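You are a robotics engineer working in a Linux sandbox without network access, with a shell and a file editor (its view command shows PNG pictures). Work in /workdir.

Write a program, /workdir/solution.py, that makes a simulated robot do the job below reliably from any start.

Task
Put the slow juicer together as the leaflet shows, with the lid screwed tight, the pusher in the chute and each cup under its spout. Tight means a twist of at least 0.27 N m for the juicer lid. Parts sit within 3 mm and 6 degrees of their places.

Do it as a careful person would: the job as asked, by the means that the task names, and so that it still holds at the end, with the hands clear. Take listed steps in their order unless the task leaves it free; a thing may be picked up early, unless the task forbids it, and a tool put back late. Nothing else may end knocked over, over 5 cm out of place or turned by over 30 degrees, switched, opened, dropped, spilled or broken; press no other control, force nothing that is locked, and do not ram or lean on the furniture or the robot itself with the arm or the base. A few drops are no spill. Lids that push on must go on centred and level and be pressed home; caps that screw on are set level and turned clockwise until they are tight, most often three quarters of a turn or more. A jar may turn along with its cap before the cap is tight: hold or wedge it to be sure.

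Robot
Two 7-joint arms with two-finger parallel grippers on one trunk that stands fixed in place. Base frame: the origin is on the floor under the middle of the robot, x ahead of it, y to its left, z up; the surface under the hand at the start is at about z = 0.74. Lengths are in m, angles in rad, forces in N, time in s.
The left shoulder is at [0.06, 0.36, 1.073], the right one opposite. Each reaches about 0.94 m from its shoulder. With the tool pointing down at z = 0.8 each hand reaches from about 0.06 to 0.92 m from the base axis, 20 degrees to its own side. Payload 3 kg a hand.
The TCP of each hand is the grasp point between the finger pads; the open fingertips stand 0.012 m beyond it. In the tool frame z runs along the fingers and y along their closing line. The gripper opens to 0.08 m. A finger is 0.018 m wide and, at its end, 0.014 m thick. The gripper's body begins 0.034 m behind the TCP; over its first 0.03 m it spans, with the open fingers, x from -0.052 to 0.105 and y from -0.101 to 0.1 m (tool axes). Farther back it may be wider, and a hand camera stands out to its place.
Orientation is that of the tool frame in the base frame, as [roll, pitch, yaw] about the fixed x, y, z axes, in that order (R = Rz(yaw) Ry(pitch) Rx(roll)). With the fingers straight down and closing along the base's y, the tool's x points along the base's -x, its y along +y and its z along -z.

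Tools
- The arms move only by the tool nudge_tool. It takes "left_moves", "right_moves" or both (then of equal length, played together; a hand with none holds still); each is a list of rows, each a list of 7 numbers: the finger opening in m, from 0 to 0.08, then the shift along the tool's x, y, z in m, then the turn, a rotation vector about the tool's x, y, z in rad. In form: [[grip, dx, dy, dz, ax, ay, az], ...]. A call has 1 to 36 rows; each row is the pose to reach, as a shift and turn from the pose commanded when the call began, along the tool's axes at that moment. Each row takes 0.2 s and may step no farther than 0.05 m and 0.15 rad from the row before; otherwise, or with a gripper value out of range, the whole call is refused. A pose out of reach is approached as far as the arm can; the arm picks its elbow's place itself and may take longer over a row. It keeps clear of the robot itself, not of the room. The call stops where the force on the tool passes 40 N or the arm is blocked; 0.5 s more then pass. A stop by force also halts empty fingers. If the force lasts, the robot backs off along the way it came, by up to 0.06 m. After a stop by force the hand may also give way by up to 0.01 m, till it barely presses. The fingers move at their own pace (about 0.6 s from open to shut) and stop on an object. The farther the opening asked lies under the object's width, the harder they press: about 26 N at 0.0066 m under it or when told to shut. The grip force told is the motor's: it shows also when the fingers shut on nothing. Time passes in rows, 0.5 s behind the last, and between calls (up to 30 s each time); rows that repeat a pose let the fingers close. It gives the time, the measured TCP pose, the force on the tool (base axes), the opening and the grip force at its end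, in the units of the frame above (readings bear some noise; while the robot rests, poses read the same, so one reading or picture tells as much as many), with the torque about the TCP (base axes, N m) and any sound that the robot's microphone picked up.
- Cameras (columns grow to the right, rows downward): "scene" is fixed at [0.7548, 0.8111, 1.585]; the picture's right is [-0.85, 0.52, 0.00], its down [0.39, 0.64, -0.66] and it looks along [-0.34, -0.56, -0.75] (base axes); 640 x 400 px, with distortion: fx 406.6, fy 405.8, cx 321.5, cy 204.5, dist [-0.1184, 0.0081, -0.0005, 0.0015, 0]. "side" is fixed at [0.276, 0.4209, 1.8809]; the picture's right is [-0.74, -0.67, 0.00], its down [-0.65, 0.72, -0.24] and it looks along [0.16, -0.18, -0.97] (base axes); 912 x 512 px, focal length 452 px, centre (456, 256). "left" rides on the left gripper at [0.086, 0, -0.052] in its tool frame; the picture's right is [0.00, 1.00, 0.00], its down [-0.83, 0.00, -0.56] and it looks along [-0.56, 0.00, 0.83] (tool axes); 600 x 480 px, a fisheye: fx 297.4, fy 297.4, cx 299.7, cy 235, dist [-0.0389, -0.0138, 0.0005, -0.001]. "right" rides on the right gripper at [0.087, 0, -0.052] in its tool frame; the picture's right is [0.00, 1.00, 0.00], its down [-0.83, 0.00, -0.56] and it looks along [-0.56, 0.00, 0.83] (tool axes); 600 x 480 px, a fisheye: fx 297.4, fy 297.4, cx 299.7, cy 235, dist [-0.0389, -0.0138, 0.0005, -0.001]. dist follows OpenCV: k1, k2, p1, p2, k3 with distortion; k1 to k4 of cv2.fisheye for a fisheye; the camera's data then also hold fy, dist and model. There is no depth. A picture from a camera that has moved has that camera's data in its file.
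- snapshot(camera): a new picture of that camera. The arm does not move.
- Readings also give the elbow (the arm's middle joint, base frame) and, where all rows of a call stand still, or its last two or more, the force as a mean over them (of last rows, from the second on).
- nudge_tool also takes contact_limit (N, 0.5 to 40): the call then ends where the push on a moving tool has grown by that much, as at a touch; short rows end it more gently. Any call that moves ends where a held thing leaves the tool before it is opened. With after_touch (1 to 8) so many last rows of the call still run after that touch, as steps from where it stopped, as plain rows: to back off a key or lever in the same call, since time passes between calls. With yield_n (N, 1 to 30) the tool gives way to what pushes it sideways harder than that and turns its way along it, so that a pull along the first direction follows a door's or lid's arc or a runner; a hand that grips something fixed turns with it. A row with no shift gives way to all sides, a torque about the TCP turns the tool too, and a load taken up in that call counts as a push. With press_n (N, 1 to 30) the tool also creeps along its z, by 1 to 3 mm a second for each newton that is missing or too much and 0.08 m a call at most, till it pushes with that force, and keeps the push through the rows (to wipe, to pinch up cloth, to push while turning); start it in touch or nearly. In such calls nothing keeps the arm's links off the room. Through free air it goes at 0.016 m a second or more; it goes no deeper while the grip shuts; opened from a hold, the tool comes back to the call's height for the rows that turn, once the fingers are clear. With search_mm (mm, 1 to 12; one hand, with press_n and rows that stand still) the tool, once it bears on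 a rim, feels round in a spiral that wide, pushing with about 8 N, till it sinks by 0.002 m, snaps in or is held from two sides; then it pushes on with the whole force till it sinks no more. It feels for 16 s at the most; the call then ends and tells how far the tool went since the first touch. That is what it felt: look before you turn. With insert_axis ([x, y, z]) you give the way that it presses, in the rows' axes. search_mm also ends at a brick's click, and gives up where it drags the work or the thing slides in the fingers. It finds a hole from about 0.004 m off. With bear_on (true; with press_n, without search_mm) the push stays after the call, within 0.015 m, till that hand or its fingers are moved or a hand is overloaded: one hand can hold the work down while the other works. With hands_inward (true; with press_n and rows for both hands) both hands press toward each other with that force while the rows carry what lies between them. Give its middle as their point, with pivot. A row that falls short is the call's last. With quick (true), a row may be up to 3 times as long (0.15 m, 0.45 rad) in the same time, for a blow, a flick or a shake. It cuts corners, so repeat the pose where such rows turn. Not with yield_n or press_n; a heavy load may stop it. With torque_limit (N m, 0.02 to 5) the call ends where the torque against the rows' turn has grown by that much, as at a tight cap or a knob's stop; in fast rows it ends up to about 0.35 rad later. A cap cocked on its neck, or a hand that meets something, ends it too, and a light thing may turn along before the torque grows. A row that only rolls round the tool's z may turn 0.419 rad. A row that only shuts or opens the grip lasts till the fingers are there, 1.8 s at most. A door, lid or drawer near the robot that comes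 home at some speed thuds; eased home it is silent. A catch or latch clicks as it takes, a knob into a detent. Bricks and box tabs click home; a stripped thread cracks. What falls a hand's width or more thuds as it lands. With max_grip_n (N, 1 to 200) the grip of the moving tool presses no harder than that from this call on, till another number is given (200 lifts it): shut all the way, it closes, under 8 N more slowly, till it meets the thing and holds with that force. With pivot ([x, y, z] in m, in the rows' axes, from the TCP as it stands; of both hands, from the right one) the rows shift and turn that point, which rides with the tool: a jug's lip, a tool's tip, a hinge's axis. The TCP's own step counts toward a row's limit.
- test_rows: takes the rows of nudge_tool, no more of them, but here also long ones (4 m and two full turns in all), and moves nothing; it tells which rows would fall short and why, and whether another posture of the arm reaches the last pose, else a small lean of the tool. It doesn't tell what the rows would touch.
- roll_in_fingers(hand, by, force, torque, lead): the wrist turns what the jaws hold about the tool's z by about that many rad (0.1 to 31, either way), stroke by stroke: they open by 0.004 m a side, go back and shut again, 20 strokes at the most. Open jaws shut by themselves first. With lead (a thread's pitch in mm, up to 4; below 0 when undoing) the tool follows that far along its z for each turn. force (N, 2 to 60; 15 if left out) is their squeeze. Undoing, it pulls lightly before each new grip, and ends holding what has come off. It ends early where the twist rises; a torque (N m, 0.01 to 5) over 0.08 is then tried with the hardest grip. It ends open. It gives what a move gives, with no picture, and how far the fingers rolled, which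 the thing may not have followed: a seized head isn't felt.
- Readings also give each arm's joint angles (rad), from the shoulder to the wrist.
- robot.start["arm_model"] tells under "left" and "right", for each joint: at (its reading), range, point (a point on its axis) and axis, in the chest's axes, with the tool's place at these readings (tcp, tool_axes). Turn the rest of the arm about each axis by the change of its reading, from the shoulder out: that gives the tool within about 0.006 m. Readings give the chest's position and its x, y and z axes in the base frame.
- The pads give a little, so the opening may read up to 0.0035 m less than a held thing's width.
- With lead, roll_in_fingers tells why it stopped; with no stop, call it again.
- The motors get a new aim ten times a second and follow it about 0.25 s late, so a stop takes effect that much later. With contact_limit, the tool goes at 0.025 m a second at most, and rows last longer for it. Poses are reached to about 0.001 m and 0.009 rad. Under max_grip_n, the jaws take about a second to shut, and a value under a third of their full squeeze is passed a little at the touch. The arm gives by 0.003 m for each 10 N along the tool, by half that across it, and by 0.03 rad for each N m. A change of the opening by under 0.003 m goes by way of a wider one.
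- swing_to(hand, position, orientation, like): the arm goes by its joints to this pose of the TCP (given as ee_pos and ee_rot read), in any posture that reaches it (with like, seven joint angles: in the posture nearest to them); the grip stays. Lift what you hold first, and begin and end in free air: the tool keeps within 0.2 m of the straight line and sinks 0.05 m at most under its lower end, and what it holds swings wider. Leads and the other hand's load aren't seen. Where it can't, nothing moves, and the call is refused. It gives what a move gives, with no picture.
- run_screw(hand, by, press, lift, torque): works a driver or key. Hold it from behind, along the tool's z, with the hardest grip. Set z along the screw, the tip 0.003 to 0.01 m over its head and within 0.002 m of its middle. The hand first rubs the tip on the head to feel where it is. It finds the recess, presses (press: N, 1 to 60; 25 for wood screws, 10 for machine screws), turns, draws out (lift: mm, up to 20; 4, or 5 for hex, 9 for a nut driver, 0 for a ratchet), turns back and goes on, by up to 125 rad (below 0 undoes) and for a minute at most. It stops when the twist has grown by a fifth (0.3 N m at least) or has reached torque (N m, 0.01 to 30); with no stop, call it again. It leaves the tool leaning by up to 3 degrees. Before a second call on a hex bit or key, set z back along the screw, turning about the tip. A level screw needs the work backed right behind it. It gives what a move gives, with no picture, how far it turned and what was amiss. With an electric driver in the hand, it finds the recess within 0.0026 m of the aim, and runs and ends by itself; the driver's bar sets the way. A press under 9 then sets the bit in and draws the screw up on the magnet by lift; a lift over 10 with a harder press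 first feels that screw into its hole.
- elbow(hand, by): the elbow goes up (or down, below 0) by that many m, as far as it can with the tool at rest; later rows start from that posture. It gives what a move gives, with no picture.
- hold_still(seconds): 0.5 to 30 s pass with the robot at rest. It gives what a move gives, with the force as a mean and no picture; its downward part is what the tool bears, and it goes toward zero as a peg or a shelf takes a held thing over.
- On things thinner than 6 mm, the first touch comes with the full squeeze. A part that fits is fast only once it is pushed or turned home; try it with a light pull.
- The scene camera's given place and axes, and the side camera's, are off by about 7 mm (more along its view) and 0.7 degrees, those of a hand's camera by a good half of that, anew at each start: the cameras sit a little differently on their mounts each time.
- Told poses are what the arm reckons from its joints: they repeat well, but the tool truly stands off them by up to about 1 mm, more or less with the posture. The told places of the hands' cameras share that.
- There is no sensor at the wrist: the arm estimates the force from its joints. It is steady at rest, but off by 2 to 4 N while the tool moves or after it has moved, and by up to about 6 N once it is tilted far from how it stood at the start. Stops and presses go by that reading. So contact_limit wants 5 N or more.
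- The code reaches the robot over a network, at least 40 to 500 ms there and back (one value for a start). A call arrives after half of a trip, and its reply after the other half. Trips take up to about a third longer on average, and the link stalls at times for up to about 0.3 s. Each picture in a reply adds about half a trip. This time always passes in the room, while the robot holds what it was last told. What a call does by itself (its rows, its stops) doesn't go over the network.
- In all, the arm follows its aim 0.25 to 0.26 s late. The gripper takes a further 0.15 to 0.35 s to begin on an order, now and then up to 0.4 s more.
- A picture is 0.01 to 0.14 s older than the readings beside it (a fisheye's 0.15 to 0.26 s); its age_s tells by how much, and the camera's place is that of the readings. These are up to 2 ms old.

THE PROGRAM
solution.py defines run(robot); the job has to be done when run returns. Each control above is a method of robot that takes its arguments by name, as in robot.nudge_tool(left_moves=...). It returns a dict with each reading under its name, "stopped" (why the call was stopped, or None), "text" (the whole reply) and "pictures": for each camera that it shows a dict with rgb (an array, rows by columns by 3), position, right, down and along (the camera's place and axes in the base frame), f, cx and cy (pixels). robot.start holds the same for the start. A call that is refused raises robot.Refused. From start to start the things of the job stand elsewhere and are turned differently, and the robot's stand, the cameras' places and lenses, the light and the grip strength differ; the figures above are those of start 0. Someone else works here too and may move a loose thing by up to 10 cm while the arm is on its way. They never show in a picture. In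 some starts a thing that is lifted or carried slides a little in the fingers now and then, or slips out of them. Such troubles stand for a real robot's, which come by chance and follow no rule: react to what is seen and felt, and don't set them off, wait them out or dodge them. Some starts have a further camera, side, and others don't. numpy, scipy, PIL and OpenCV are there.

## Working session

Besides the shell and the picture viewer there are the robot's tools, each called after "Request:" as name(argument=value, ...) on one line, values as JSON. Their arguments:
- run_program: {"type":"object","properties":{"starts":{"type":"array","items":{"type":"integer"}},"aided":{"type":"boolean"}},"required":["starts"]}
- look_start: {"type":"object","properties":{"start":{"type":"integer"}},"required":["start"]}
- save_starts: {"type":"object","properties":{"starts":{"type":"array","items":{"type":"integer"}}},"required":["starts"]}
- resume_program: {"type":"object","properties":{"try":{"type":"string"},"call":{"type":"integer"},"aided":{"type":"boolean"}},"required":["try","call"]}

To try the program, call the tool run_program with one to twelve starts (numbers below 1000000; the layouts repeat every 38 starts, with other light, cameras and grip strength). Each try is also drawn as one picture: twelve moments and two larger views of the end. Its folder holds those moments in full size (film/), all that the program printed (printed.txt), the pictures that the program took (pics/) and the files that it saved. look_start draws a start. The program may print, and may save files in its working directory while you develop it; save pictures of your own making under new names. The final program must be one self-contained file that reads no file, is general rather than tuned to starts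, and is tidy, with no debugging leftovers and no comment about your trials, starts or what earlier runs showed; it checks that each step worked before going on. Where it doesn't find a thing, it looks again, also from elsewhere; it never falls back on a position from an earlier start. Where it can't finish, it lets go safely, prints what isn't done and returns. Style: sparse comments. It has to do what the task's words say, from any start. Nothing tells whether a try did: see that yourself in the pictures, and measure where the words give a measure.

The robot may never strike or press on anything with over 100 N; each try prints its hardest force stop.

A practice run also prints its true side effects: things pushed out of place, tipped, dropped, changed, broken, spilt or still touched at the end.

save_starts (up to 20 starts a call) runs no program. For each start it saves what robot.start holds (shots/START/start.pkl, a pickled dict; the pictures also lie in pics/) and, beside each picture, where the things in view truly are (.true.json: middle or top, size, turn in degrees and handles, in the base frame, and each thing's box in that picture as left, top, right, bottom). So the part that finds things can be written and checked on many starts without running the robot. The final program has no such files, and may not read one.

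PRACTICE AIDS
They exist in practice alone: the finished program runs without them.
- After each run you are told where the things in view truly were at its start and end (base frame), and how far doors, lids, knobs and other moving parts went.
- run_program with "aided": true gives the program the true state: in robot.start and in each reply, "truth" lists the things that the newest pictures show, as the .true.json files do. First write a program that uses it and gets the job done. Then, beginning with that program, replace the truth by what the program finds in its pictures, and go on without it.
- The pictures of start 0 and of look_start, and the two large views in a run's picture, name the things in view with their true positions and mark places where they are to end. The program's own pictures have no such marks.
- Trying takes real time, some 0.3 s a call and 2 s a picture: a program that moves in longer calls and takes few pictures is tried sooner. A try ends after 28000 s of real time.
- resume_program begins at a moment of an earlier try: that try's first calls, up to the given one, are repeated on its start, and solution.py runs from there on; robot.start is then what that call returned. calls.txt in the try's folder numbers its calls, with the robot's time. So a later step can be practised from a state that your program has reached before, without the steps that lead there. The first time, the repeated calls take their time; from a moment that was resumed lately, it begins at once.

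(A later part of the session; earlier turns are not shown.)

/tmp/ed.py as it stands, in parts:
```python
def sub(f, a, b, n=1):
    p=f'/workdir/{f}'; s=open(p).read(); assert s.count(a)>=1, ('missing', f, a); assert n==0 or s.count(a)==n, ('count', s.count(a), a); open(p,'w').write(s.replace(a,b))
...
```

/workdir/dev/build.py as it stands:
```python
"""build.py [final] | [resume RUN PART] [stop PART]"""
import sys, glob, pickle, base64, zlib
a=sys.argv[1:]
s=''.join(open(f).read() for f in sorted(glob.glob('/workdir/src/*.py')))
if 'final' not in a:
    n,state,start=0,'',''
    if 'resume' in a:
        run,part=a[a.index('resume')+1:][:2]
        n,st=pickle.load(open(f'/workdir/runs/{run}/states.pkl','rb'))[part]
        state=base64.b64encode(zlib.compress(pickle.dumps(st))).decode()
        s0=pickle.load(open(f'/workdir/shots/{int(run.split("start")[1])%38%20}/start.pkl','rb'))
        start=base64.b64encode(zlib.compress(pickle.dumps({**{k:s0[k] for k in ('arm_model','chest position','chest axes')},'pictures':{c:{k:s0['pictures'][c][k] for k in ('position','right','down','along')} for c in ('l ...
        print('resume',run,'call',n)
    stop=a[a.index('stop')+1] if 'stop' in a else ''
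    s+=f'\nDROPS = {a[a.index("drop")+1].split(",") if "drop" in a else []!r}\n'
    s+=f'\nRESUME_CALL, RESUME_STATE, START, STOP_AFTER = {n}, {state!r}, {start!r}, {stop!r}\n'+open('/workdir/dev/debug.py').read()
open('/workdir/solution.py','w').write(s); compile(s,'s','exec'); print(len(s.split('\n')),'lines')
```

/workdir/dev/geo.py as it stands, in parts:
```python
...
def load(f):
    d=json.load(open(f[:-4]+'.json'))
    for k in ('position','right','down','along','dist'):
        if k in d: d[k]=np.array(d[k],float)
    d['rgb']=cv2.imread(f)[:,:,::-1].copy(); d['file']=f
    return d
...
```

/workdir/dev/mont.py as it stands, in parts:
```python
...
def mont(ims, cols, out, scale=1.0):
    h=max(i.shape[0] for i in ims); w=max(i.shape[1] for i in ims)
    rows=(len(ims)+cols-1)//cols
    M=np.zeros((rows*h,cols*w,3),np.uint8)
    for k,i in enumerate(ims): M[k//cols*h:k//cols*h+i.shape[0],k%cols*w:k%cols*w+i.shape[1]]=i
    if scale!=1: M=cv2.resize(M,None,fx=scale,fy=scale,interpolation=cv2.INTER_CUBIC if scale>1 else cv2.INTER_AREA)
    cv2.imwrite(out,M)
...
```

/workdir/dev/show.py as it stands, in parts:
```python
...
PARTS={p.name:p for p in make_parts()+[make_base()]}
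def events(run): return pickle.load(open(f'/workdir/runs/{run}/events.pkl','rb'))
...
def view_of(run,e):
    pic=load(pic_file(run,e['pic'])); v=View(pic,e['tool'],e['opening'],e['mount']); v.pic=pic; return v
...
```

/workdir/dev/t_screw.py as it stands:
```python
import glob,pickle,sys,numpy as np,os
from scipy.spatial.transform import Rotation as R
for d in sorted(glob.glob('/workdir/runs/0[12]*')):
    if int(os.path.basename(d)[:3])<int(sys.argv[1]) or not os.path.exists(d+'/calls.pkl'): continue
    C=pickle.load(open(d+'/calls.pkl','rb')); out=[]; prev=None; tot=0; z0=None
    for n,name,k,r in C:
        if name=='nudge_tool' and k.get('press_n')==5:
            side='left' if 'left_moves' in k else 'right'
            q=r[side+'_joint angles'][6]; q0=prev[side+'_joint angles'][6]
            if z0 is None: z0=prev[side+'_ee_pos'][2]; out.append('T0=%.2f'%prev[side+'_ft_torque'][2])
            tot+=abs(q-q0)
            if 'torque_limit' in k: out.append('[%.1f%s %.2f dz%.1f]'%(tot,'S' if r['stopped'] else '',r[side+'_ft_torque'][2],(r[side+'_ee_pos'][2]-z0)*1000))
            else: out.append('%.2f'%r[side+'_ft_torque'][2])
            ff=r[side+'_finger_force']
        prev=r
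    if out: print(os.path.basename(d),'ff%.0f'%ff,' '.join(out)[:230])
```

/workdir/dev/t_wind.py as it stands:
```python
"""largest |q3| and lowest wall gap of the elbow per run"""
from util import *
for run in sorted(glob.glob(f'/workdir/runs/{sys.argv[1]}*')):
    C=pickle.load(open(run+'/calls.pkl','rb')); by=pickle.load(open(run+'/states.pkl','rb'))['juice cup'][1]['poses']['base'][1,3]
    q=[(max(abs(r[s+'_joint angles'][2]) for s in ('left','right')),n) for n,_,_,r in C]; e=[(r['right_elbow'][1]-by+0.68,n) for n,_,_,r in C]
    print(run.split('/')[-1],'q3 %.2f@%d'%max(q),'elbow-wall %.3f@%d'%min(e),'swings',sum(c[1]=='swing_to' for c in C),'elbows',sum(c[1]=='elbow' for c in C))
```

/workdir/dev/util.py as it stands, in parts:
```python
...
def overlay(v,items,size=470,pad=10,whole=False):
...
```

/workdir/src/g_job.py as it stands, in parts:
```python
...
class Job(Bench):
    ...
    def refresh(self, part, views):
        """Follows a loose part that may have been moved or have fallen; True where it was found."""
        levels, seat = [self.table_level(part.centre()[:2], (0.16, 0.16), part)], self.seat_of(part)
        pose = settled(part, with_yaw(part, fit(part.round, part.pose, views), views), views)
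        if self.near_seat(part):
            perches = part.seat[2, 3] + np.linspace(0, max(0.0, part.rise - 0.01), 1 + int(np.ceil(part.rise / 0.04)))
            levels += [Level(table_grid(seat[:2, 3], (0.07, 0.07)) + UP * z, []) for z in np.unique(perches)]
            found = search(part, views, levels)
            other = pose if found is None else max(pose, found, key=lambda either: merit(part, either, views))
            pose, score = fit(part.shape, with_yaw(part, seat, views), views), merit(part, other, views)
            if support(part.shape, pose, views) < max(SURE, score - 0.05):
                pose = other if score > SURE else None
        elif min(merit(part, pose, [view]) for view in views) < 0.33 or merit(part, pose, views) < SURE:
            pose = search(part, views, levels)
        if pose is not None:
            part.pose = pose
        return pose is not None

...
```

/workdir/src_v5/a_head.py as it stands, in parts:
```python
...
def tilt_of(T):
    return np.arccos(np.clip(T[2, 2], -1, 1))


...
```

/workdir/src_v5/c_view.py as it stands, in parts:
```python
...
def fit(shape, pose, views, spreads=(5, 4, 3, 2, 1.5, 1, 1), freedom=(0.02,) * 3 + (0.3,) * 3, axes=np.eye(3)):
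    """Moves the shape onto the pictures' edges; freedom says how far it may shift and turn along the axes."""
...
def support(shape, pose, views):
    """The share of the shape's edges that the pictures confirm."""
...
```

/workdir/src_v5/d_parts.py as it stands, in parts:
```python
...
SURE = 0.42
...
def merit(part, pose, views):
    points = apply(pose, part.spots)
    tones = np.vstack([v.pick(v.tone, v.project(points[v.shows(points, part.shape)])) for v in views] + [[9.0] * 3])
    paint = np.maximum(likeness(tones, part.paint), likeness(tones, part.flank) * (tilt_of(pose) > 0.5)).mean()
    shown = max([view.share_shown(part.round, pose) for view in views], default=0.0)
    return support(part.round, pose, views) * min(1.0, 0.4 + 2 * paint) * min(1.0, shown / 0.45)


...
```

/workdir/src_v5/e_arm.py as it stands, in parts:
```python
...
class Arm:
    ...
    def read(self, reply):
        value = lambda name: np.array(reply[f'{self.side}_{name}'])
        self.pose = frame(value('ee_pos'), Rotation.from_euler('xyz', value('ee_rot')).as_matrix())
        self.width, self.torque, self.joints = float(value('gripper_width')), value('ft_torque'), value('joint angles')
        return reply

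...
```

Request:
run_program(starts=[77,78,79,80,81,82,83,84,85,86,87,88], aided=true)

```text
start 77: the program ran to its end; ended at 699 s after 404 calls; force stops 0; side effects: none; picture: runs/025_start77/film.png
truly, at the start (base frame, m): juice cup middle [0.452, -0.042, 0.779], turned -19.0 degrees; pulp cup middle [0.481, -0.248, 0.79], turned -100.0 degrees; juicer bowl middle [0.679, 0.297, 0.777], turned -47.0 degrees; shaft seal middle [0.49, -0.149, 0.745], turned 120.0 degrees; wiper cage middle [0.429, 0.36, 0.779], turned -100.0 degrees; sieve basket middle [0.393, 0.099, 0.778], turned -125.0 degrees; auger middle [0.464, -0.578, 0.768], turned 179.0 degrees; pusher middle [0.689, -0.526, 0.774], turned -4.0 degrees; juicer lid middle [0.607, -0.325, 0.804], turned 81.0 degrees; slow juicer base middle [0.615, -0.05, 0.808], turned -90.0 degrees; juicer basket board middle [0.568, 0.245, 0.745], turned -94.0 degrees; juicer lid board middle [0.594, -0.364, 0.745], turned -96.0 degrees
truly, at the end (base frame, m): juice cup middle [0.615, 0.042, 0.787], turned -73.0 degrees; pulp cup middle [0.615, -0.142, 0.787], turned -121.0 degrees; juicer bowl middle [0.615, -0.051, 0.871], turned -91.0 degrees; shaft seal middle [0.615, -0.051, 0.854], turned -176.0 degrees; wiper cage middle [0.615, -0.051, 0.88], turned -91.0 degrees; sieve basket middle [0.616, -0.051, 0.887], turned -155.0 degrees; auger middle [0.615, -0.05, 0.901], turned -150.0 degrees; pusher middle [0.616, -0.05, 0.985], turned 36.0 degrees; juicer lid middle [0.615, -0.051, 0.94], turned -12.0 degrees
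sieve: the sieve slipped out of the fingers

start 78: the program ran to its end; ended at 896 s after 443 calls; force stops 0; side effects: none; picture: runs/025_start78/film.png
truly, at the start (base frame, m): juice cup middle [0.431, -0.127, 0.779], turned 161.0 degrees; pulp cup middle [0.432, -0.44, 0.79], turned -108.0 degrees; juicer bowl middle [0.657, 0.268, 0.777], turned 17.0 degrees; shaft seal middle [0.77, -0.415, 0.745], turned -43.0 degrees; wiper cage middle [0.428, 0.271, 0.782], turned 55.0 degrees; sieve basket middle [0.46, 0.099, 0.789], turned -40.0 degrees; auger middle [0.701, -0.623, 0.768], turned -170.0 degrees; pusher middle [0.57, -0.458, 0.785], turned -147.0 degrees; juicer lid middle [0.658, -0.329, 0.804], turned -69.0 degrees; slow juicer base middle [0.615, -0.1, 0.808], turned -90.0 degrees; juicer lid board middle [0.557, -0.415, 0.745], turned -86.0 degrees; bearing block middle [0.895, 0.177, 1.419], turned -90.0 degrees; juicer basket board middle [0.552, 0.189, 0.745], turned -91.0 degrees
truly, at the end (base frame, m): juice cup middle [0.615, -0.007, 0.787], turned -152.0 degrees; pulp cup middle [0.615, -0.192, 0.787], turned -68.0 degrees; juicer bowl middle [0.615, -0.1, 0.871], turned -91.0 degrees; shaft seal middle [0.615, -0.1, 0.854], turned 28.0 degrees; wiper cage middle [0.615, -0.099, 0.88], turned -1.0 degrees; sieve basket middle [0.616, -0.1, 0.887], turned -43.0 degrees; auger middle [0.615, -0.1, 0.901], turned -95.0 degrees; pusher middle [0.615, -0.1, 0.985], turned -107.0 degrees; juicer lid middle [0.615, -0.1, 0.94], turned 174.0 degrees

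start 79: the program ran to its end; ended at 779 s after 398 calls; force stops 0; side effects: none; picture: runs/025_start79/film.png
truly, at the start (base frame, m): juice cup middle [0.456, -0.011, 0.779], turned -94.0 degrees; pulp cup middle [0.395, -0.362, 0.784], turned 50.0 degrees; juicer bowl middle [0.507, 0.291, 0.777], turned -111.0 degrees; shaft seal middle [0.625, -0.298, 0.756], turned 166.0 degrees; wiper cage middle [0.551, 0.492, 0.779], turned -178.0 degrees; sieve basket middle [0.744, 0.196, 0.783], turned -91.0 degrees; auger middle [0.598, -0.483, 0.768], turned -171.0 degrees; pusher middle [0.774, -0.238, 0.774], turned 13.0 degrees; juicer lid middle [0.641, -0.207, 0.804], turned -87.0 degrees; juicer lid board middle [0.569, -0.265, 0.745], turned -87.0 degrees; juicer basket board middle [0.585, 0.345, 0.745], turned -88.0 degrees; slow juicer base middle [0.615, 0.05, 0.808], turned -90.0 degrees
truly, at the end (base frame, m): juice cup middle [0.615, 0.143, 0.787], turned -71.0 degrees; pulp cup middle [0.615, -0.043, 0.787], turned -39.0 degrees; juicer bowl middle [0.615, 0.05, 0.871], turned -91.0 degrees; shaft seal middle [0.615, 0.05, 0.854], turned -141.0 degrees; wiper cage middle [0.614, 0.05, 0.88], turned 178.0 degrees; sieve basket middle [0.614, 0.05, 0.887], turned -147.0 degrees; auger middle [0.615, 0.05, 0.901], turned -87.0 degrees; pusher middle [0.615, 0.05, 0.985], turned 61.0 degrees; juicer lid middle [0.615, 0.05, 0.94], turned 149.0 degrees
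auger: the auger has moved

start 80: the program ran to its end; ended at 708 s after 362 calls; force stops 0; side effects: none; picture: runs/025_start80/film.png
truly, at the start (base frame, m): juice cup middle [0.456, -0.352, 0.79], turned -4.0 degrees; pulp cup middle [0.424, -0.532, 0.779], turned -103.0 degrees; juicer bowl middle [0.472, 0.311, 0.777], turned 112.0 degrees; shaft seal middle [0.58, -0.354, 0.756], turned 124.0 degrees; wiper cage middle [0.31, 0.411, 0.778], turned 123.0 degrees; sieve basket middle [0.305, 0.015, 0.778], turned 149.0 degrees; auger middle [0.316, -0.525, 0.782], turned 71.0 degrees; pusher middle [0.372, -0.333, 0.785], turned 153.0 degrees; juicer lid middle [0.557, -0.251, 0.804], turned 95.0 degrees; juicer lid board middle [0.439, -0.34, 0.745], turned -91.0 degrees; slow juicer base middle [0.465, -0.05, 0.808], turned -90.0 degrees; juicer basket board middle [0.417, 0.247, 0.745], turned -98.0 degrees; slow juicer leaflet middle [0.755, -0.088, 0.873], turned -94.0 degrees; thumb nut middle [0.755, -0.387, 1.419], turned -90.0 degrees; thumb nut middle [0.755, -0.447, 1.419], turned -90.0 degrees
truly, at the end (base frame, m): juice cup middle [0.465, 0.043, 0.787], turned 39.0 degrees; pulp cup middle [0.465, -0.142, 0.787], turned -44.0 degrees; juicer bowl middle [0.465, -0.05, 0.871], turned -91.0 degrees; shaft seal middle [0.465, -0.05, 0.854], turned 164.0 degrees; wiper cage middle [0.465, -0.051, 0.88], turned -2.0 degrees; sieve basket middle [0.465, -0.052, 0.887], turned 114.0 degrees; auger middle [0.465, -0.05, 0.901], turned -89.0 degrees; pusher middle [0.465, -0.05, 0.985], turned 178.0 degrees; juicer lid middle [0.465, -0.05, 0.94], turned -30.0 degrees

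start 81: the program ran to its end; ended at 611 s after 334 calls; force stops 0; side effects: none; picture: runs/025_start81/film.png
truly, at the start (base frame, m): juice cup middle [0.355, -0.213, 0.79], turned -174.0 degrees; pulp cup middle [0.316, -0.059, 0.779], turned -41.0 degrees; juicer bowl middle [0.528, 0.453, 0.777], turned -99.0 degrees; shaft seal middle [0.422, -0.275, 0.756], turned 62.0 degrees; wiper cage middle [0.385, 0.454, 0.782], turned 83.0 degrees; sieve basket middle [0.442, 0.254, 0.789], turned 169.0 degrees; auger middle [0.473, -0.431, 0.782], turned -71.0 degrees; pusher middle [0.473, -0.141, 0.785], turned 126.0 degrees; juicer lid middle [0.64, -0.371, 0.799], turned 87.0 degrees; slow juicer leaflet middle [0.81, 0.08, 0.873], turned -78.0 degrees; slow juicer base middle [0.515, 0.05, 0.808], turned -90.0 degrees; juicer lid board middle [0.49, -0.242, 0.745], turned -90.0 degrees; bearing block middle [0.795, 0.327, 1.419], turned -90.0 degrees; juicer basket board middle [0.471, 0.357, 0.745], turned -96.0 degrees
truly, at the end (base frame, m): juice cup middle [0.516, 0.142, 0.787], turned -155.0 degrees; pulp cup middle [0.515, -0.042, 0.787], turned -44.0 degrees; juicer bowl middle [0.515, 0.051, 0.871], turned -91.0 degrees; shaft seal middle [0.515, 0.05, 0.854], turned 22.0 degrees; wiper cage middle [0.515, 0.051, 0.88], turned -2.0 degrees; sieve basket middle [0.515, 0.05, 0.887], turned 140.0 degrees; auger middle [0.515, 0.05, 0.901], turned -30.0 degrees; pusher middle [0.515, 0.051, 0.985], turned 153.0 degrees; juicer lid middle [0.515, 0.051, 0.94], turned -4.0 degrees

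start 82: the program ran to its end; ended at 756 s after 385 calls; force stops 0; side effects: none; picture: runs/025_start82/film.png
truly, at the start (base frame, m): juice cup middle [0.492, -0.394, 0.779], turned -10.0 degrees; pulp cup middle [0.504, -0.025, 0.779], turned -63.0 degrees; juicer bowl middle [0.801, 0.42, 0.777], turned -111.0 degrees; shaft seal middle [0.847, -0.309, 0.745], turned 151.0 degrees; wiper cage middle [0.553, 0.488, 0.78], turned 41.0 degrees; sieve basket middle [0.476, 0.185, 0.778], turned 26.0 degrees; auger middle [0.714, -0.415, 0.782], turned -6.0 degrees; pusher middle [0.625, -0.423, 0.762], turned -166.0 degrees; juicer lid middle [0.645, -0.168, 0.804], turned -151.0 degrees; juicer lid board middle [0.636, -0.234, 0.745], turned -90.0 degrees; slow juicer base middle [0.665, 0.05, 0.808], turned -90.0 degrees
truly, at the end (base frame, m): juice cup middle [0.666, 0.142, 0.787], turned 2.0 degrees; pulp cup middle [0.666, -0.041, 0.787], turned -4.0 degrees; juicer bowl middle [0.665, 0.049, 0.871], turned -91.0 degrees; shaft seal middle [0.665, 0.05, 0.854], turned -140.0 degrees; wiper cage middle [0.666, 0.049, 0.88], turned -2.0 degrees; sieve basket middle [0.666, 0.05, 0.887], turned 23.0 degrees; auger middle [0.665, 0.05, 0.901], turned 30.0 degrees; pusher middle [0.665, 0.05, 0.985], turned -16.0 degrees; juicer lid middle [0.665, 0.049, 0.94], turned 95.0 degrees

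start 83: the program ran to its end; ended at 613 s after 361 calls; force stops 0; side effects: none; picture: runs/025_start83/film.png
truly, at the start (base frame, m): juice cup middle [0.315, -0.173, 0.779], turned -179.0 degrees; pulp cup middle [0.285, -0.29, 0.779], turned -165.0 degrees; juicer bowl middle [0.476, 0.124, 0.777], turned -174.0 degrees; shaft seal middle [0.609, -0.456, 0.756], turned -23.0 degrees; wiper cage middle [0.39, 0.313, 0.782], turned 30.0 degrees; sieve basket middle [0.265, 0.046, 0.778], turned 138.0 degrees; auger middle [0.593, -0.175, 0.782], turned -1.0 degrees; pusher middle [0.449, -0.581, 0.774], turned 178.0 degrees; juicer lid middle [0.498, -0.338, 0.804], turned -116.0 degrees; juicer lid board middle [0.466, -0.392, 0.745], turned -89.0 degrees; juicer basket board middle [0.429, 0.2, 0.745], turned -99.0 degrees; bearing block middle [0.745, 0.177, 1.419], turned -90.0 degrees; slow juicer base middle [0.465, -0.1, 0.808], turned -90.0 degrees; bearing block middle [0.787, 0.177, 1.419], turned -90.0 degrees
truly, at the end (base frame, m): juice cup middle [0.465, -0.008, 0.787], turned -163.0 degrees; pulp cup middle [0.465, -0.192, 0.787], turned 50.0 degrees; juicer bowl middle [0.465, -0.101, 0.871], turned -91.0 degrees; shaft seal middle [0.465, -0.101, 0.854], turned 50.0 degrees; wiper cage middle [0.465, -0.101, 0.88], turned -1.0 degrees; sieve basket middle [0.465, -0.101, 0.887], turned 107.0 degrees; auger middle [0.465, -0.1, 0.901], turned -34.0 degrees; pusher middle [0.466, -0.101, 0.985], turned -123.0 degrees; juicer lid middle [0.465, -0.101, 0.94], turned 131.0 degrees

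start 84: the program ran to its end; ended at 573 s after 338 calls; force stops 0; side effects: none; picture: runs/025_start84/film.png
truly, at the start (base frame, m): juice cup middle [0.469, -0.365, 0.79], turned -9.0 degrees; pulp cup middle [0.426, -0.141, 0.779], turned 45.0 degrees; juicer bowl middle [0.643, 0.338, 0.777], turned -19.0 degrees; shaft seal middle [0.637, -0.524, 0.751], turned -122.0 degrees; wiper cage middle [0.561, 0.165, 0.782], turned 92.0 degrees; sieve basket middle [0.377, -0.035, 0.778], turned 79.0 degrees; auger middle [0.682, -0.093, 0.782], turned 10.0 degrees; pusher middle [0.624, -0.453, 0.785], turned 117.0 degrees; juicer lid middle [0.665, -0.301, 0.804], turned -98.0 degrees; juicer lid board middle [0.55, -0.37, 0.745], turned -97.0 degrees; slow juicer base middle [0.565, -0.05, 0.808], turned -90.0 degrees; juicer basket board middle [0.547, 0.25, 0.745], turned -79.0 degrees; slow juicer leaflet middle [0.868, -0.065, 0.873], turned -82.0 degrees; bearing block middle [0.845, 0.227, 1.419], turned -90.0 degrees; bearing block middle [0.887, 0.227, 1.419], turned -90.0 degrees; thumb nut middle [0.855, -0.387, 1.419], turned -90.0 degrees
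truly, at the end (base frame, m): juice cup middle [0.565, 0.043, 0.787], turned 44.0 degrees; pulp cup middle [0.565, -0.142, 0.787], turned 65.0 degrees; juicer bowl middle [0.565, -0.051, 0.871], turned -91.0 degrees; shaft seal middle [0.565, -0.05, 0.854], turned 59.0 degrees; wiper cage middle [0.565, -0.05, 0.88], turned 89.0 degrees; sieve basket middle [0.565, -0.051, 0.887], turned 81.0 degrees; auger middle [0.565, -0.05, 0.901], turned -89.0 degrees; pusher middle [0.565, -0.05, 0.985], turned 107.0 degrees; juicer lid middle [0.565, -0.051, 0.94], turned 161.0 degrees

start 85: the program ran to its end; ended at 795 s after 449 calls; force stops 0; side effects: none; picture: runs/025_start85/film.png
truly, at the start (base frame, m): juice cup middle [0.433, -0.333, 0.79], turned -157.0 degrees; pulp cup middle [0.343, -0.093, 0.779], turned 178.0 degrees; juicer bowl middle [0.612, 0.247, 0.777], turned 81.0 degrees; shaft seal middle [0.527, -0.405, 0.756], turned 89.0 degrees; wiper cage middle [0.336, 0.408, 0.782], turned 179.0 degrees; sieve basket middle [0.336, 0.088, 0.778], turned 173.0 degrees; auger middle [0.731, -0.291, 0.768], turned 78.0 degrees; pusher middle [0.591, -0.413, 0.785], turned 112.0 degrees; juicer lid middle [0.543, -0.235, 0.804], turned -77.0 degrees; slow juicer base middle [0.515, 0.0, 0.808], turned -90.0 degrees; juicer basket board middle [0.477, 0.315, 0.745], turned -93.0 degrees; juicer lid board middle [0.516, -0.299, 0.745], turned -84.0 degrees; slow juicer leaflet middle [0.82, -0.013, 0.873], turned -82.0 degrees; thumb nut middle [0.805, -0.337, 1.419], turned -90.0 degrees; thumb nut middle [0.805, -0.397, 1.419], turned -90.0 degrees
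truly, at the end (base frame, m): juice cup middle [0.515, 0.094, 0.787], turned -121.0 degrees; pulp cup middle [0.516, -0.091, 0.787], turned 179.0 degrees; juicer bowl middle [0.515, -0.001, 0.871], turned -91.0 degrees; shaft seal middle [0.515, 0.0, 0.854], turned 152.0 degrees; wiper cage middle [0.515, -0.002, 0.88], turned 90.0 degrees; sieve basket middle [0.515, -0.001, 0.887], turned 179.0 degrees; auger middle [0.515, 0.0, 0.901], turned -28.0 degrees; pusher middle [0.515, -0.001, 0.985], turned 128.0 degrees; juicer lid middle [0.515, -0.001, 0.94], turned -173.0 degrees
auger: the auger slipped out of the fingers
pulp cup: the pulp cup was hemmed in

start 86: the program ran to its end; ended at 733 s after 379 calls; force stops 0; side effects: none; picture: runs/025_start86/film.png
truly, at the start (base frame, m): juice cup middle [0.624, -0.358, 0.779], turned 10.0 degrees; pulp cup middle [0.296, -0.211, 0.79], turned 111.0 degrees; juicer bowl middle [0.494, 0.399, 0.777], turned 94.0 degrees; shaft seal middle [0.28, -0.29, 0.751], turned 56.0 degrees; wiper cage middle [0.338, 0.421, 0.782], turned -166.0 degrees; sieve basket middle [0.271, -0.076, 0.778], turned -118.0 degrees; auger middle [0.485, -0.462, 0.782], turned -61.0 degrees; pusher middle [0.347, -0.459, 0.774], turned -152.0 degrees; juicer lid middle [0.423, -0.253, 0.804], turned -105.0 degrees; slow juicer leaflet middle [0.778, -0.019, 0.873], turned -87.0 degrees; bearing block middle [0.745, 0.277, 1.419], turned -90.0 degrees; bearing block middle [0.787, 0.277, 1.419], turned -90.0 degrees; juicer lid board middle [0.44, -0.292, 0.745], turned -90.0 degrees; bearing block middle [0.829, 0.277, 1.419], turned -90.0 degrees; crank middle [0.801, 0.206, 1.458], turned -90.0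 degrees; hopper board middle [0.875, 0.295, 1.447], turned -90.0 degrees
truly, at the end (base frame, m): juice cup middle [0.465, 0.092, 0.787], turned 64.0 degrees; pulp cup middle [0.465, -0.094, 0.787], turned 14.0 degrees; juicer bowl middle [0.465, -0.001, 0.871], turned -91.0 degrees; shaft seal middle [0.465, 0.0, 0.854], turned -115.0 degrees; wiper cage middle [0.466, 0.0, 0.88], turned 88.0 degrees; sieve basket middle [0.465, 0.0, 0.887], turned -85.0 degrees; auger middle [0.465, 0.0, 0.901], turned -28.0 degrees; pusher middle [0.465, 0.0, 0.985], turned -72.0 degrees; juicer lid middle [0.465, -0.001, 0.94], turned 157.0 degrees

start 87: the program ran to its end; ended at 731 s after 424 calls; force stops 0; side effects: none; picture: runs/025_start87/film.png
truly, at the start (base frame, m): juice cup middle [0.68, -0.13, 0.779], turned 104.0 degrees; pulp cup middle [0.453, -0.334, 0.79], turned 76.0 degrees; juicer bowl middle [0.717, 0.377, 0.777], turned 63.0 degrees; shaft seal middle [0.423, -0.027, 0.745], turned -108.0 degrees; wiper cage middle [0.549, 0.291, 0.782], turned -35.0 degrees; sieve basket middle [0.432, 0.097, 0.778], turned 32.0 degrees; auger middle [0.63, -0.468, 0.782], turned -102.0 degrees; pusher middle [0.602, -0.189, 0.785], turned 6.0 degrees; juicer lid middle [0.652, -0.319, 0.804], turned -16.0 degrees; slow juicer base middle [0.565, 0.0, 0.808], turned -90.0 degrees; juicer lid board middle [0.54, -0.292, 0.745], turned -90.0 degrees; juicer basket board middle [0.566, 0.329, 0.745], turned -85.0 degrees; bearing block middle [0.845, 0.277, 1.419], turned -90.0 degrees; slow juicer leaflet middle [0.866, 0.01, 0.873], turned -95.0 degrees
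truly, at the end (base frame, m): juice cup middle [0.565, 0.093, 0.787], turned 28.0 degrees; pulp cup middle [0.565, -0.091, 0.787], turned 122.0 degrees; juicer bowl middle [0.565, -0.001, 0.871], turned -91.0 degrees; shaft seal middle [0.564, 0.0, 0.854], turned -61.0 degrees; wiper cage middle [0.565, 0.0, 0.88], turned -91.0 degrees; sieve basket middle [0.565, 0.0, 0.887], turned -5.0 degrees; auger middle [0.565, 0.0, 0.901], turned -90.0 degrees; pusher middle [0.565, 0.0, 0.985], turned -7.0 degrees; juicer lid middle [0.565, -0.001, 0.94], turned -130.0 degrees

start 88: the program ran to its end; ended at 620 s after 323 calls; force stops 0; side effects: none; picture: runs/025_start88/film.png
truly, at the start (base frame, m): juice cup middle [0.372, -0.403, 0.779], turned 82.0 degrees; pulp cup middle [0.428, -0.001, 0.779], turned 134.0 degrees; juicer bowl middle [0.642, 0.319, 0.777], turned 74.0 degrees; shaft seal middle [0.613, -0.516, 0.745], turned 124.0 degrees; wiper cage middle [0.464, 0.434, 0.782], turned 8.0 degrees; sieve basket middle [0.401, 0.282, 0.789], turned 98.0 degrees; auger middle [0.414, -0.163, 0.793], turned -13.0 degrees; pusher middle [0.58, -0.403, 0.774], turned 72.0 degrees; juicer lid middle [0.569, -0.203, 0.804], turned 150.0 degrees; juicer basket board middle [0.521, 0.332, 0.745], turned -87.0 degrees; slow juicer base middle [0.565, 0.05, 0.808], turned -90.0 degrees; juicer lid board middle [0.54, -0.242, 0.745], turned -90.0 degrees; thumb nut middle [0.855, -0.287, 1.419], turned -90.0 degrees; thumb nut middle [0.855, -0.347, 1.419], turned -90.0 degrees; bearing block middle [0.845, 0.327, 1.419], turned -90.0 degrees
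truly, at the end (base frame, m): juice cup middle [0.565, 0.144, 0.787], turned -178.0 degrees; pulp cup middle [0.565, -0.042, 0.787], turned -179.0 degrees; juicer bowl middle [0.565, 0.049, 0.871], turned -91.0 degrees; shaft seal middle [0.565, 0.05, 0.854], turned -37.0 degrees; wiper cage middle [0.565, 0.049, 0.88], turned -1.0 degrees; sieve basket middle [0.564, 0.05, 0.887], turned 82.0 degrees; auger middle [0.565, 0.05, 0.901], turned 32.0 degrees; pusher middle [0.566, 0.049, 0.985], turned 115.0 degrees; juicer lid middle [0.565, 0.049, 0.94], turned 53.0 degrees
```

```bash
cd /workdir && python3 dev/t_screw.py 25; for d in runs/025_*; do a=$(awk '/===== lid/{p=1} p' $d/log.txt | grep gaugeN | head -1 | sed 's/.*true t[0-9]* y\([-0-9.]*\).*/\1/'); b=$(awk '/===== lid/{p=1} p' $d/log.txt | grep sits | head -1 | sed 's/.*true t[0-9]* y\([-0-9.]*\).*/\1/'); python3 -c "print('$d', ($a-($b))%360)"; done; cd dev; python3 t_wind.py 025; cd ..; awk '/===== auger/{p=1} /===== lid/{p=0} p' runs/025_start85/log.txt | grep -v "target" | cut -c1-200 | head -70
```

```text
025_start77 ff40 T0=0.12 [1.5 -0.02 dz-1.0] [3.1 0.04 dz-2.9] [4.3S 0.23 dz-4.3] 0.36 0.36 0.50 0.43 0.39
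025_start78 ff37 T0=-0.08 [1.5 -0.03 dz-1.4] [3.1 -0.05 dz-2.8] [4.4S -0.11 dz-4.2] 0.35 0.29 0.49 1.32
025_start79 ff41 T0=0.03 [1.5 0.01 dz-1.4] [3.0 0.07 dz-3.0] [4.4S 0.03 dz-4.2] 0.42 0.48 0.52 0.98
025_start80 ff40 T0=0.25 [1.6 0.31 dz-1.4] [3.2 0.25 dz-3.2] [4.5S 0.33 dz-4.3] 0.65 0.62 0.56 0.65 0.81
025_start81 ff30 T0=0.05 [1.5 0.13 dz-1.5] [3.1 0.09 dz-3.0] [4.4S 0.11 dz-4.5] 0.50 0.57 0.65 0.77
025_start82 ff35 T0=-0.01 [1.5 0.05 dz-1.6] [3.0 0.05 dz-2.8] [4.3S 0.05 dz-4.0] 0.42 0.45 0.53 0.64 0.53
025_start83 ff23 T0=0.03 [1.6 0.08 dz-1.0] [3.1 0.03 dz-2.2] [4.5S 0.06 dz-4.0] 0.37 0.45 0.24 0.26 0.43 0.53 0.56
025_start84 ff20 T0=0.04 [1.6 -0.02 dz-1.1] [3.1 -0.03 dz-2.2] [4.6S 0.02 dz-3.8] 0.37 0.44 0.39 0.33 0.42 0.38
025_start85 ff30 T0=0.12 [1.6 0.21 dz-1.0] [3.1 0.11 dz-2.4] [4.5S 0.06 dz-4.1] 0.49 0.52 0.55 1.25
025_start86 ff35 T0=0.08 [1.6 -0.06 dz-1.6] [3.1 -0.03 dz-3.2] [4.5S 0.00 dz-4.3] 0.40 0.49 0.53 0.51 1.20
025_start87 ff42 T0=0.02 [1.5 0.00 dz-1.4] [3.1 0.01 dz-2.9] [4.6 0.25 dz-4.2] 1.12
025_start88 ff44 T0=-0.12 [1.5 0.04 dz-1.1] [3.0 -0.01 dz-2.9] [4.4S -0.03 dz-4.2] 0.32 0.46 0.42 0.75
runs/025_start77 270.0
runs/025_start78 271.0
runs/025_start79 271.0
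runs/025_start80 271.0
runs/025_start81 271.0
runs/025_start82 272.0
runs/025_start83 271.0
runs/025_start84 271.0
runs/025_start85 271.0
runs/025_start86 271.0
runs/025_start87 271.0
runs/025_start88 271.0
025_start77 q3 0.62@387 elbow-wall 0.251@286 swings 22 elbows 0
025_start78 q3 0.57@410 elbow-wall 0.263@340 swings 24 elbows 0
025_start79 q3 0.59@363 elbow-wall 0.193@248 swings 28 elbows 0
025_start80 q3 0.88@260 elbow-wall 0.312@332 swings 17 elbows 0
025_start81 q3 0.68@280 elbow-wall 0.219@184 swings 18 elbows 0
025_start82 q3 0.77@318 elbow-wall 0.183@330 swings 24 elbows 0
025_start83 q3 0.81@125 elbow-wall 0.342@338 swings 27 elbows 1
025_start84 q3 0.58@157 elbow-wall 0.259@152 swings 22 elbows 0
025_start85 q3 0.69@190 elbow-wall 0.256@294 swings 32 elbows 0
025_start86 q3 0.69@137 elbow-wall 0.239@97 swings 30 elbows 1
025_start87 q3 0.61@373 elbow-wall 0.255@337 swings 29 elbows 0
025_start88 q3 0.76@161 elbow-wall 0.205@157 swings 20 elbows 0
248   396  ===== auger
260   418    refresh auger True p[ 688.8 -291.7   22.1] t83.4 y12 | err[-0.  2. -1.] true t83 y78.0
260   418    seen auger p[ 688.8 -291.7   22.1] t83.5 y21 | err[-0.  2. -1.] true t83 y78.0 merit [0.51, 0.47]
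260   418    plan ('5.3', 'right', 'p[ 766. -288.   31.] lean1 y-177', 'RELAY p[344.2 -18.9   0. ] t0.0 y-72', 'p[344. -19.  78.] lean83 y90')
267   439    took auger p[ 686.4 -292.3   22.2] t83.4 y20 pre 0.52 w 17.2 q [ 0.1   0.91  0.    1.48 -0.    0.77 -3.08]
271   452    gauge p[344.5 -21.3  24.3] t2.9 y-72 | err[-0. -1. -4.] true t1 y-64.0 slid [ 0.1  0.8 -1.2] [ 0. 50. 13.] s0 0.67 max 0.67 k0 w 17.2
271   452    put_down
273   456      .  {'contact_limit': 6} z75.4 F [-1.5, 0.4, 3.3] T [0.41, -0.14, 0.2] w 0.0169 stopped in row 10 (right hand): CONTACT
283   472    refresh auger True p[343.  -15.9  -0.5] t0.0 y-72 | err[-1.  1. -0.] true t0 y-68.0
283   472    seen auger p[343.  -15.9  -0.5] t0.0 y-72 | err[-1.  1. -0.] true t0 y-68.0 merit [0.6, 0.53]
283   472    plan ('0.2', 'right', 'p[343. -16.  78.] lean0 y36', 'seat', 'p[514.   1. 198.] lean0 y90')
289   482    took auger p[343.1 -15.3  -0.5] t0.0 y-72 pre 0.56 w 17.2 q [ 1.06  0.24 -0.16  2.57  0.1   0.33  0.17]
291   489    .  {} z283.5 F [1.7, 0.1, 0.4] T [0.09, 0.01, 0.17] w 0.0 stopped in row 12 (right hand): the held thing left the tool
291   489    TROUBLE in carry the auger slipped out of the fingers sup 0.56
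311   522    refresh auger True p[366.2 -17.9  -0.3] t0.0 y6 | err[-1.  0. -0.] true t0 y-58.0
326   548    refresh auger True p[366.3 -17.2  -0.4] t0.0 y9 | err[-1.  1. -0.] true t0 y-58.0
326   548    seen auger p[366.3 -17.2  -0.4] t0.0 y10 | err[-1.  1. -0.] true t0 y-58.0 merit [0.58, 0.54]
326   548  ===== juice cup
338   568    refresh juice cup True p[513.5  93.6   6.6] t0.2 y-94 | err[-1. -0. -1.] true t0 y-121.0
338   568    seen juice cup p[513.5  93.6   6.6] t0.2 y-94 | err[-1. -0. -1.] true t0 y-121.0 merit [0.76, 0.61]
338   568  ===== pulp cup
352   592    refresh pulp cup True p[513.6 -88.   83.8] t173.7 y-17 | err[-3. -1. -2.] true t0 y179.0
352   592    seen pulp cup p[513.7 -87.9  83.8] t173.6 y-20 | err[-3. -1. -2.] true t0 y179.0 merit [0.47, 0.54]
352   592    plan None
352   592    make_room
352   592      plan None
352   592      plan None
352   592      plan None
352   592    TROUBLE in take the pulp cup was hemmed in sup 0.63
358   631    refresh pulp cup True p[514.1 -90.6   6.6] t0.8 y-92 | err[-2.  1. -1.] true t0 y179.0
358   631    seen pulp cup p[514.1 -90.6   6.6] t0.8 y-92 | err[-2.  1. -1.] true t0 y179.0 merit [0.53, 0.56]
358   631  ===== auger
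364   646    refresh auger True p[366.3 -17.2  -0.4] t0.0 y11 | err[-1.  1. -0.] true t0 y-58.0
364   646    seen auger p[366.3 -17.2  -0.4] t0.0 y11 | err[-1.  1. -0.] true t0 y-58.0 merit [0.61, 0.55]
364   646    plan ('0.3', 'right', 'p[366. -17.  79.] lean0 y29', 'seat', 'p[514.   2. 198.] lean0 y90')
370   656    took auger p[366.4 -17.1  -0.4] t0.0 y11 pre 0.56 w 17.4 q [ 0.78  0.26  0.06  2.53 -0.04  0.35  0.35]
374   664    gauge p[513.3   1.6 214.8] t1.0 y73 | err[-1.  1. -1.] true t0 y3.0 slid [-0.3  1.3  0.8] [ 6. 12. -7.] s0 0.55 max 0.55 k0 w 17.4
376   666    gauge p[514.6   1.5 191.1] t0.5 y73 | err[-1.  1. -2.] true t0 y3.0 slid [-0.3  1.3  0.8] [ 6. 13. -8.] s0 0.54 max 0.54 k0 w 17.4
377   670    .  {'contact_limit': 8} z212.4 F [0.7, -0.2, 1.5] T [0.02, 0.24, 0.13] w 0.0174 stopped in row 18 (right hand): CONTACT
378   672    .  {'press_n': 6} z212.4 F [0.7, -2.0, 4.0] T [-0.01, 0.37, 0.22] w 0.0174 
379   673    .  {'press_n': 6} z212.3 F [-0.6, -1.6, 4.8] T [0.04, 0.31, 0.31] w 0.0174 
380   674    .  {'press_n': 6} z212.0 F [0.8, -0.8, 4.2] T [-0.15, 0.1, 0.17] w 0.0174 
381   675    .  {'press_n': 6} z208.7 F [0.9, 1.9, -2.1] T [-0.26, 0.13, 0.16] w 0.0174 
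382   677    .  {'contact_limit': 8} z197.4 F [0.8, 1.0, 0.3] T [-0.16, 0.08, 0.12] w 0.0174 
383   677    gaugeN p[514.3   0.9 118.1] t0.0 y45 | err[-1.  1. -1.] true t1 y-24.0 slid [-0.1  1.2  0.4] [ 6. 18. -8.] s0 0.52 max 0.54 k0 w 17.4
383   677    pressed True proud -1.7
386   680    sits True p[514.8   0.6 119.1] t0.8 y45 | err[-1.  0.  0.] true t0 y-24.0 off seat [ 0.3 -0.6 -0.3] s0 0.60 max 0.60 k0
```

```bash
cd /workdir/dev && cat show.py | head -50; cat t_case.py | head -40
```

```text
"""show.py RUN kind name|pic... -> v/a.png"""
from util import *
exec(src('d'))
PARTS={p.name:p for p in make_parts()+[make_base()]}
def events(run): return pickle.load(open(f'/workdir/runs/{run}/events.pkl','rb'))
def pic_file(run,n):
    calls=[int(l.split()[0]) for l in open(f'/workdir/runs/{run}/calls.txt') if 'snapshot' in l]
    files=sorted((f for f in glob.glob(f'/workdir/runs/{run}/pics/*.png') if not f.split('/')[-1].startswith('000')),key=lambda f:int(f.split('/')[-1].split('_')[0]))
    return dict(zip(calls[::-1],files[::-1]))[n]
def view_of(run,e):
    pic=load(pic_file(run,e['pic'])); v=View(pic,e['tool'],e['opening'],e['mount']); v.pic=pic; return v
if __name__=='__main__':
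    run=sys.argv[1]; ims=[]; seen=set()
    for e in events(run):
        if (str(e['pic']) in sys.argv[2:] or (e['kind'] in sys.argv[2:] and (e['name'] in sys.argv[2:] or len(sys.argv)==3))) and e['pic'] not in seen:
            seen.add(e['pic']); v=view_of(run,e); im=overlay(v,[(PARTS[e['name']].shape,e['pose'])],size=400,pad=25)
            cv2.putText(im,f"{e['pic']} {e['kind']}",(3,12),0,0.45,(255,255,0),1); ims.append(im)
    mont(ims[:12],min(len(ims),3 if len(ims)<10 else 4),'/workdir/v/a.png')
from t_lost import *
cases=pickle.load(open('cases.pkl','rb')); ims=[]
for i in map(int,sys.argv[1:]):
    c=cases[i]; J=job_at(c['run'],c['name']); p=J.named[c['name']]; p.fell=True; vs=views_at(J,c['run'],c['wide'])
    grid=table_grid(J.base.pose[:2,3]+[0.04,0],AREA)
    print(c['centre'],[np.round(x[:2],3) for x in likely_places(p,vs,grid,J.known(p),True)])
    height=min(p.shape.radius,p.shape.height); heat=mean_over(vs,grid+UP*(height+0.003),lambda t: likeness(t,p.flank))
    ims.append(cv2.resize(cv2.cvtColor(np.uint8(np.clip(heat*300,0,255))[::-1,::-1],cv2.COLOR_GRAY2BGR),(800,400)))
    T=search(p,vs,[Level(grid,J.known(p))]); print(p.centre(T))
    ims+= [np.hstack([overlay(v,[(p.shape,T)],size=400,pad=60) for v in (nearest_views(vs,p.centre(T))*2)[:2]])]
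mont(ims,2,'/workdir/v/a.png')
```

```bash
cd /workdir/dev && cat > t_cup.py <<'EOF'
from show import *
run='025_start85'; ev=[e for e in events(run) if e['kind']=='inspect' and e['name']=='pulp cup' and e['pic']>300]
p=PARTS['pulp cup']; ims=[]
st=pickle.load(open(f'/workdir/runs/{run}/states.pkl','rb'))['auger'][1]
base=PARTS['base']; base.pose=st['poses']['base']
scr=[base]
for n in ('juice cup','bowl','seal','cage','sieve'):
    PARTS[n].pose=st['poses'][n]; scr.append(PARTS[n])
for k in (0,2):
    vs=[view_of(run,e) for e in ev[k:k+2]]
    for v in vs: v.screens=scr
    seat=base.pose@p.seat
    T=fit(p.shape,seat,vs); F=ev[k]['pose']
    print('seat fit',np.round(T[:3,3]*1000),np.degrees(tilt_of(T)),support(p.shape,T,vs),merit(p,T,vs),support(p.detail,T,vs),'| chosen',np.degrees(tilt_of(F)),support(p.shape,F,vs),merit(p,F,vs))
    ims+=[overlay(v,[(p.shape,X)],size=300,pad=25) for v in vs for X in (T,F)]
mont(ims,4,'/workdir/v/a.png')
EOF
python3 t_cup.py
```

```text
seat fit [513. -93. 745.] 2.4561494843267098 0.4869745933858037 0.4869745933858037 0.4869745933858037 | chosen 173.62367328228888 0.5711631538059224 0.5711631538059224
seat fit [514. -90. 747.] 0.7869155412791246 0.559383574606452 0.559383574606452 0.559383574606452 | chosen 0.811406975836502 0.5587661326423922 0.5587661326423922
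```

View /workdir/v/a.png

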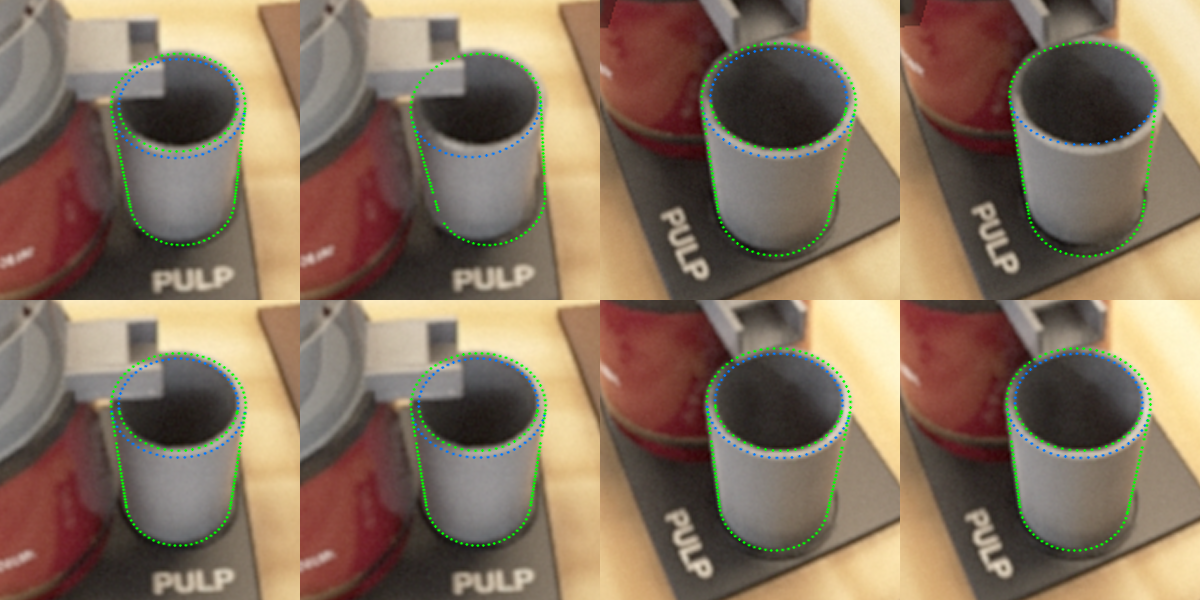

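```bash
cd /workdir && cat > /tmp/e9.py <<'EOF'
exec(open('/tmp/ed.py').read())
sub('src/g_job.py', "            if support(part.shape, pose, views) < max(SURE, score - 0.05):", "            if support(part.shape, pose, views) < max(SURE, score - (0.2 if tilt_of(other) > 2.8 else 0.05)):")
EOF
python3 /tmp/e9.py && python3 dev/build.py
```

```text
1765 lines
```

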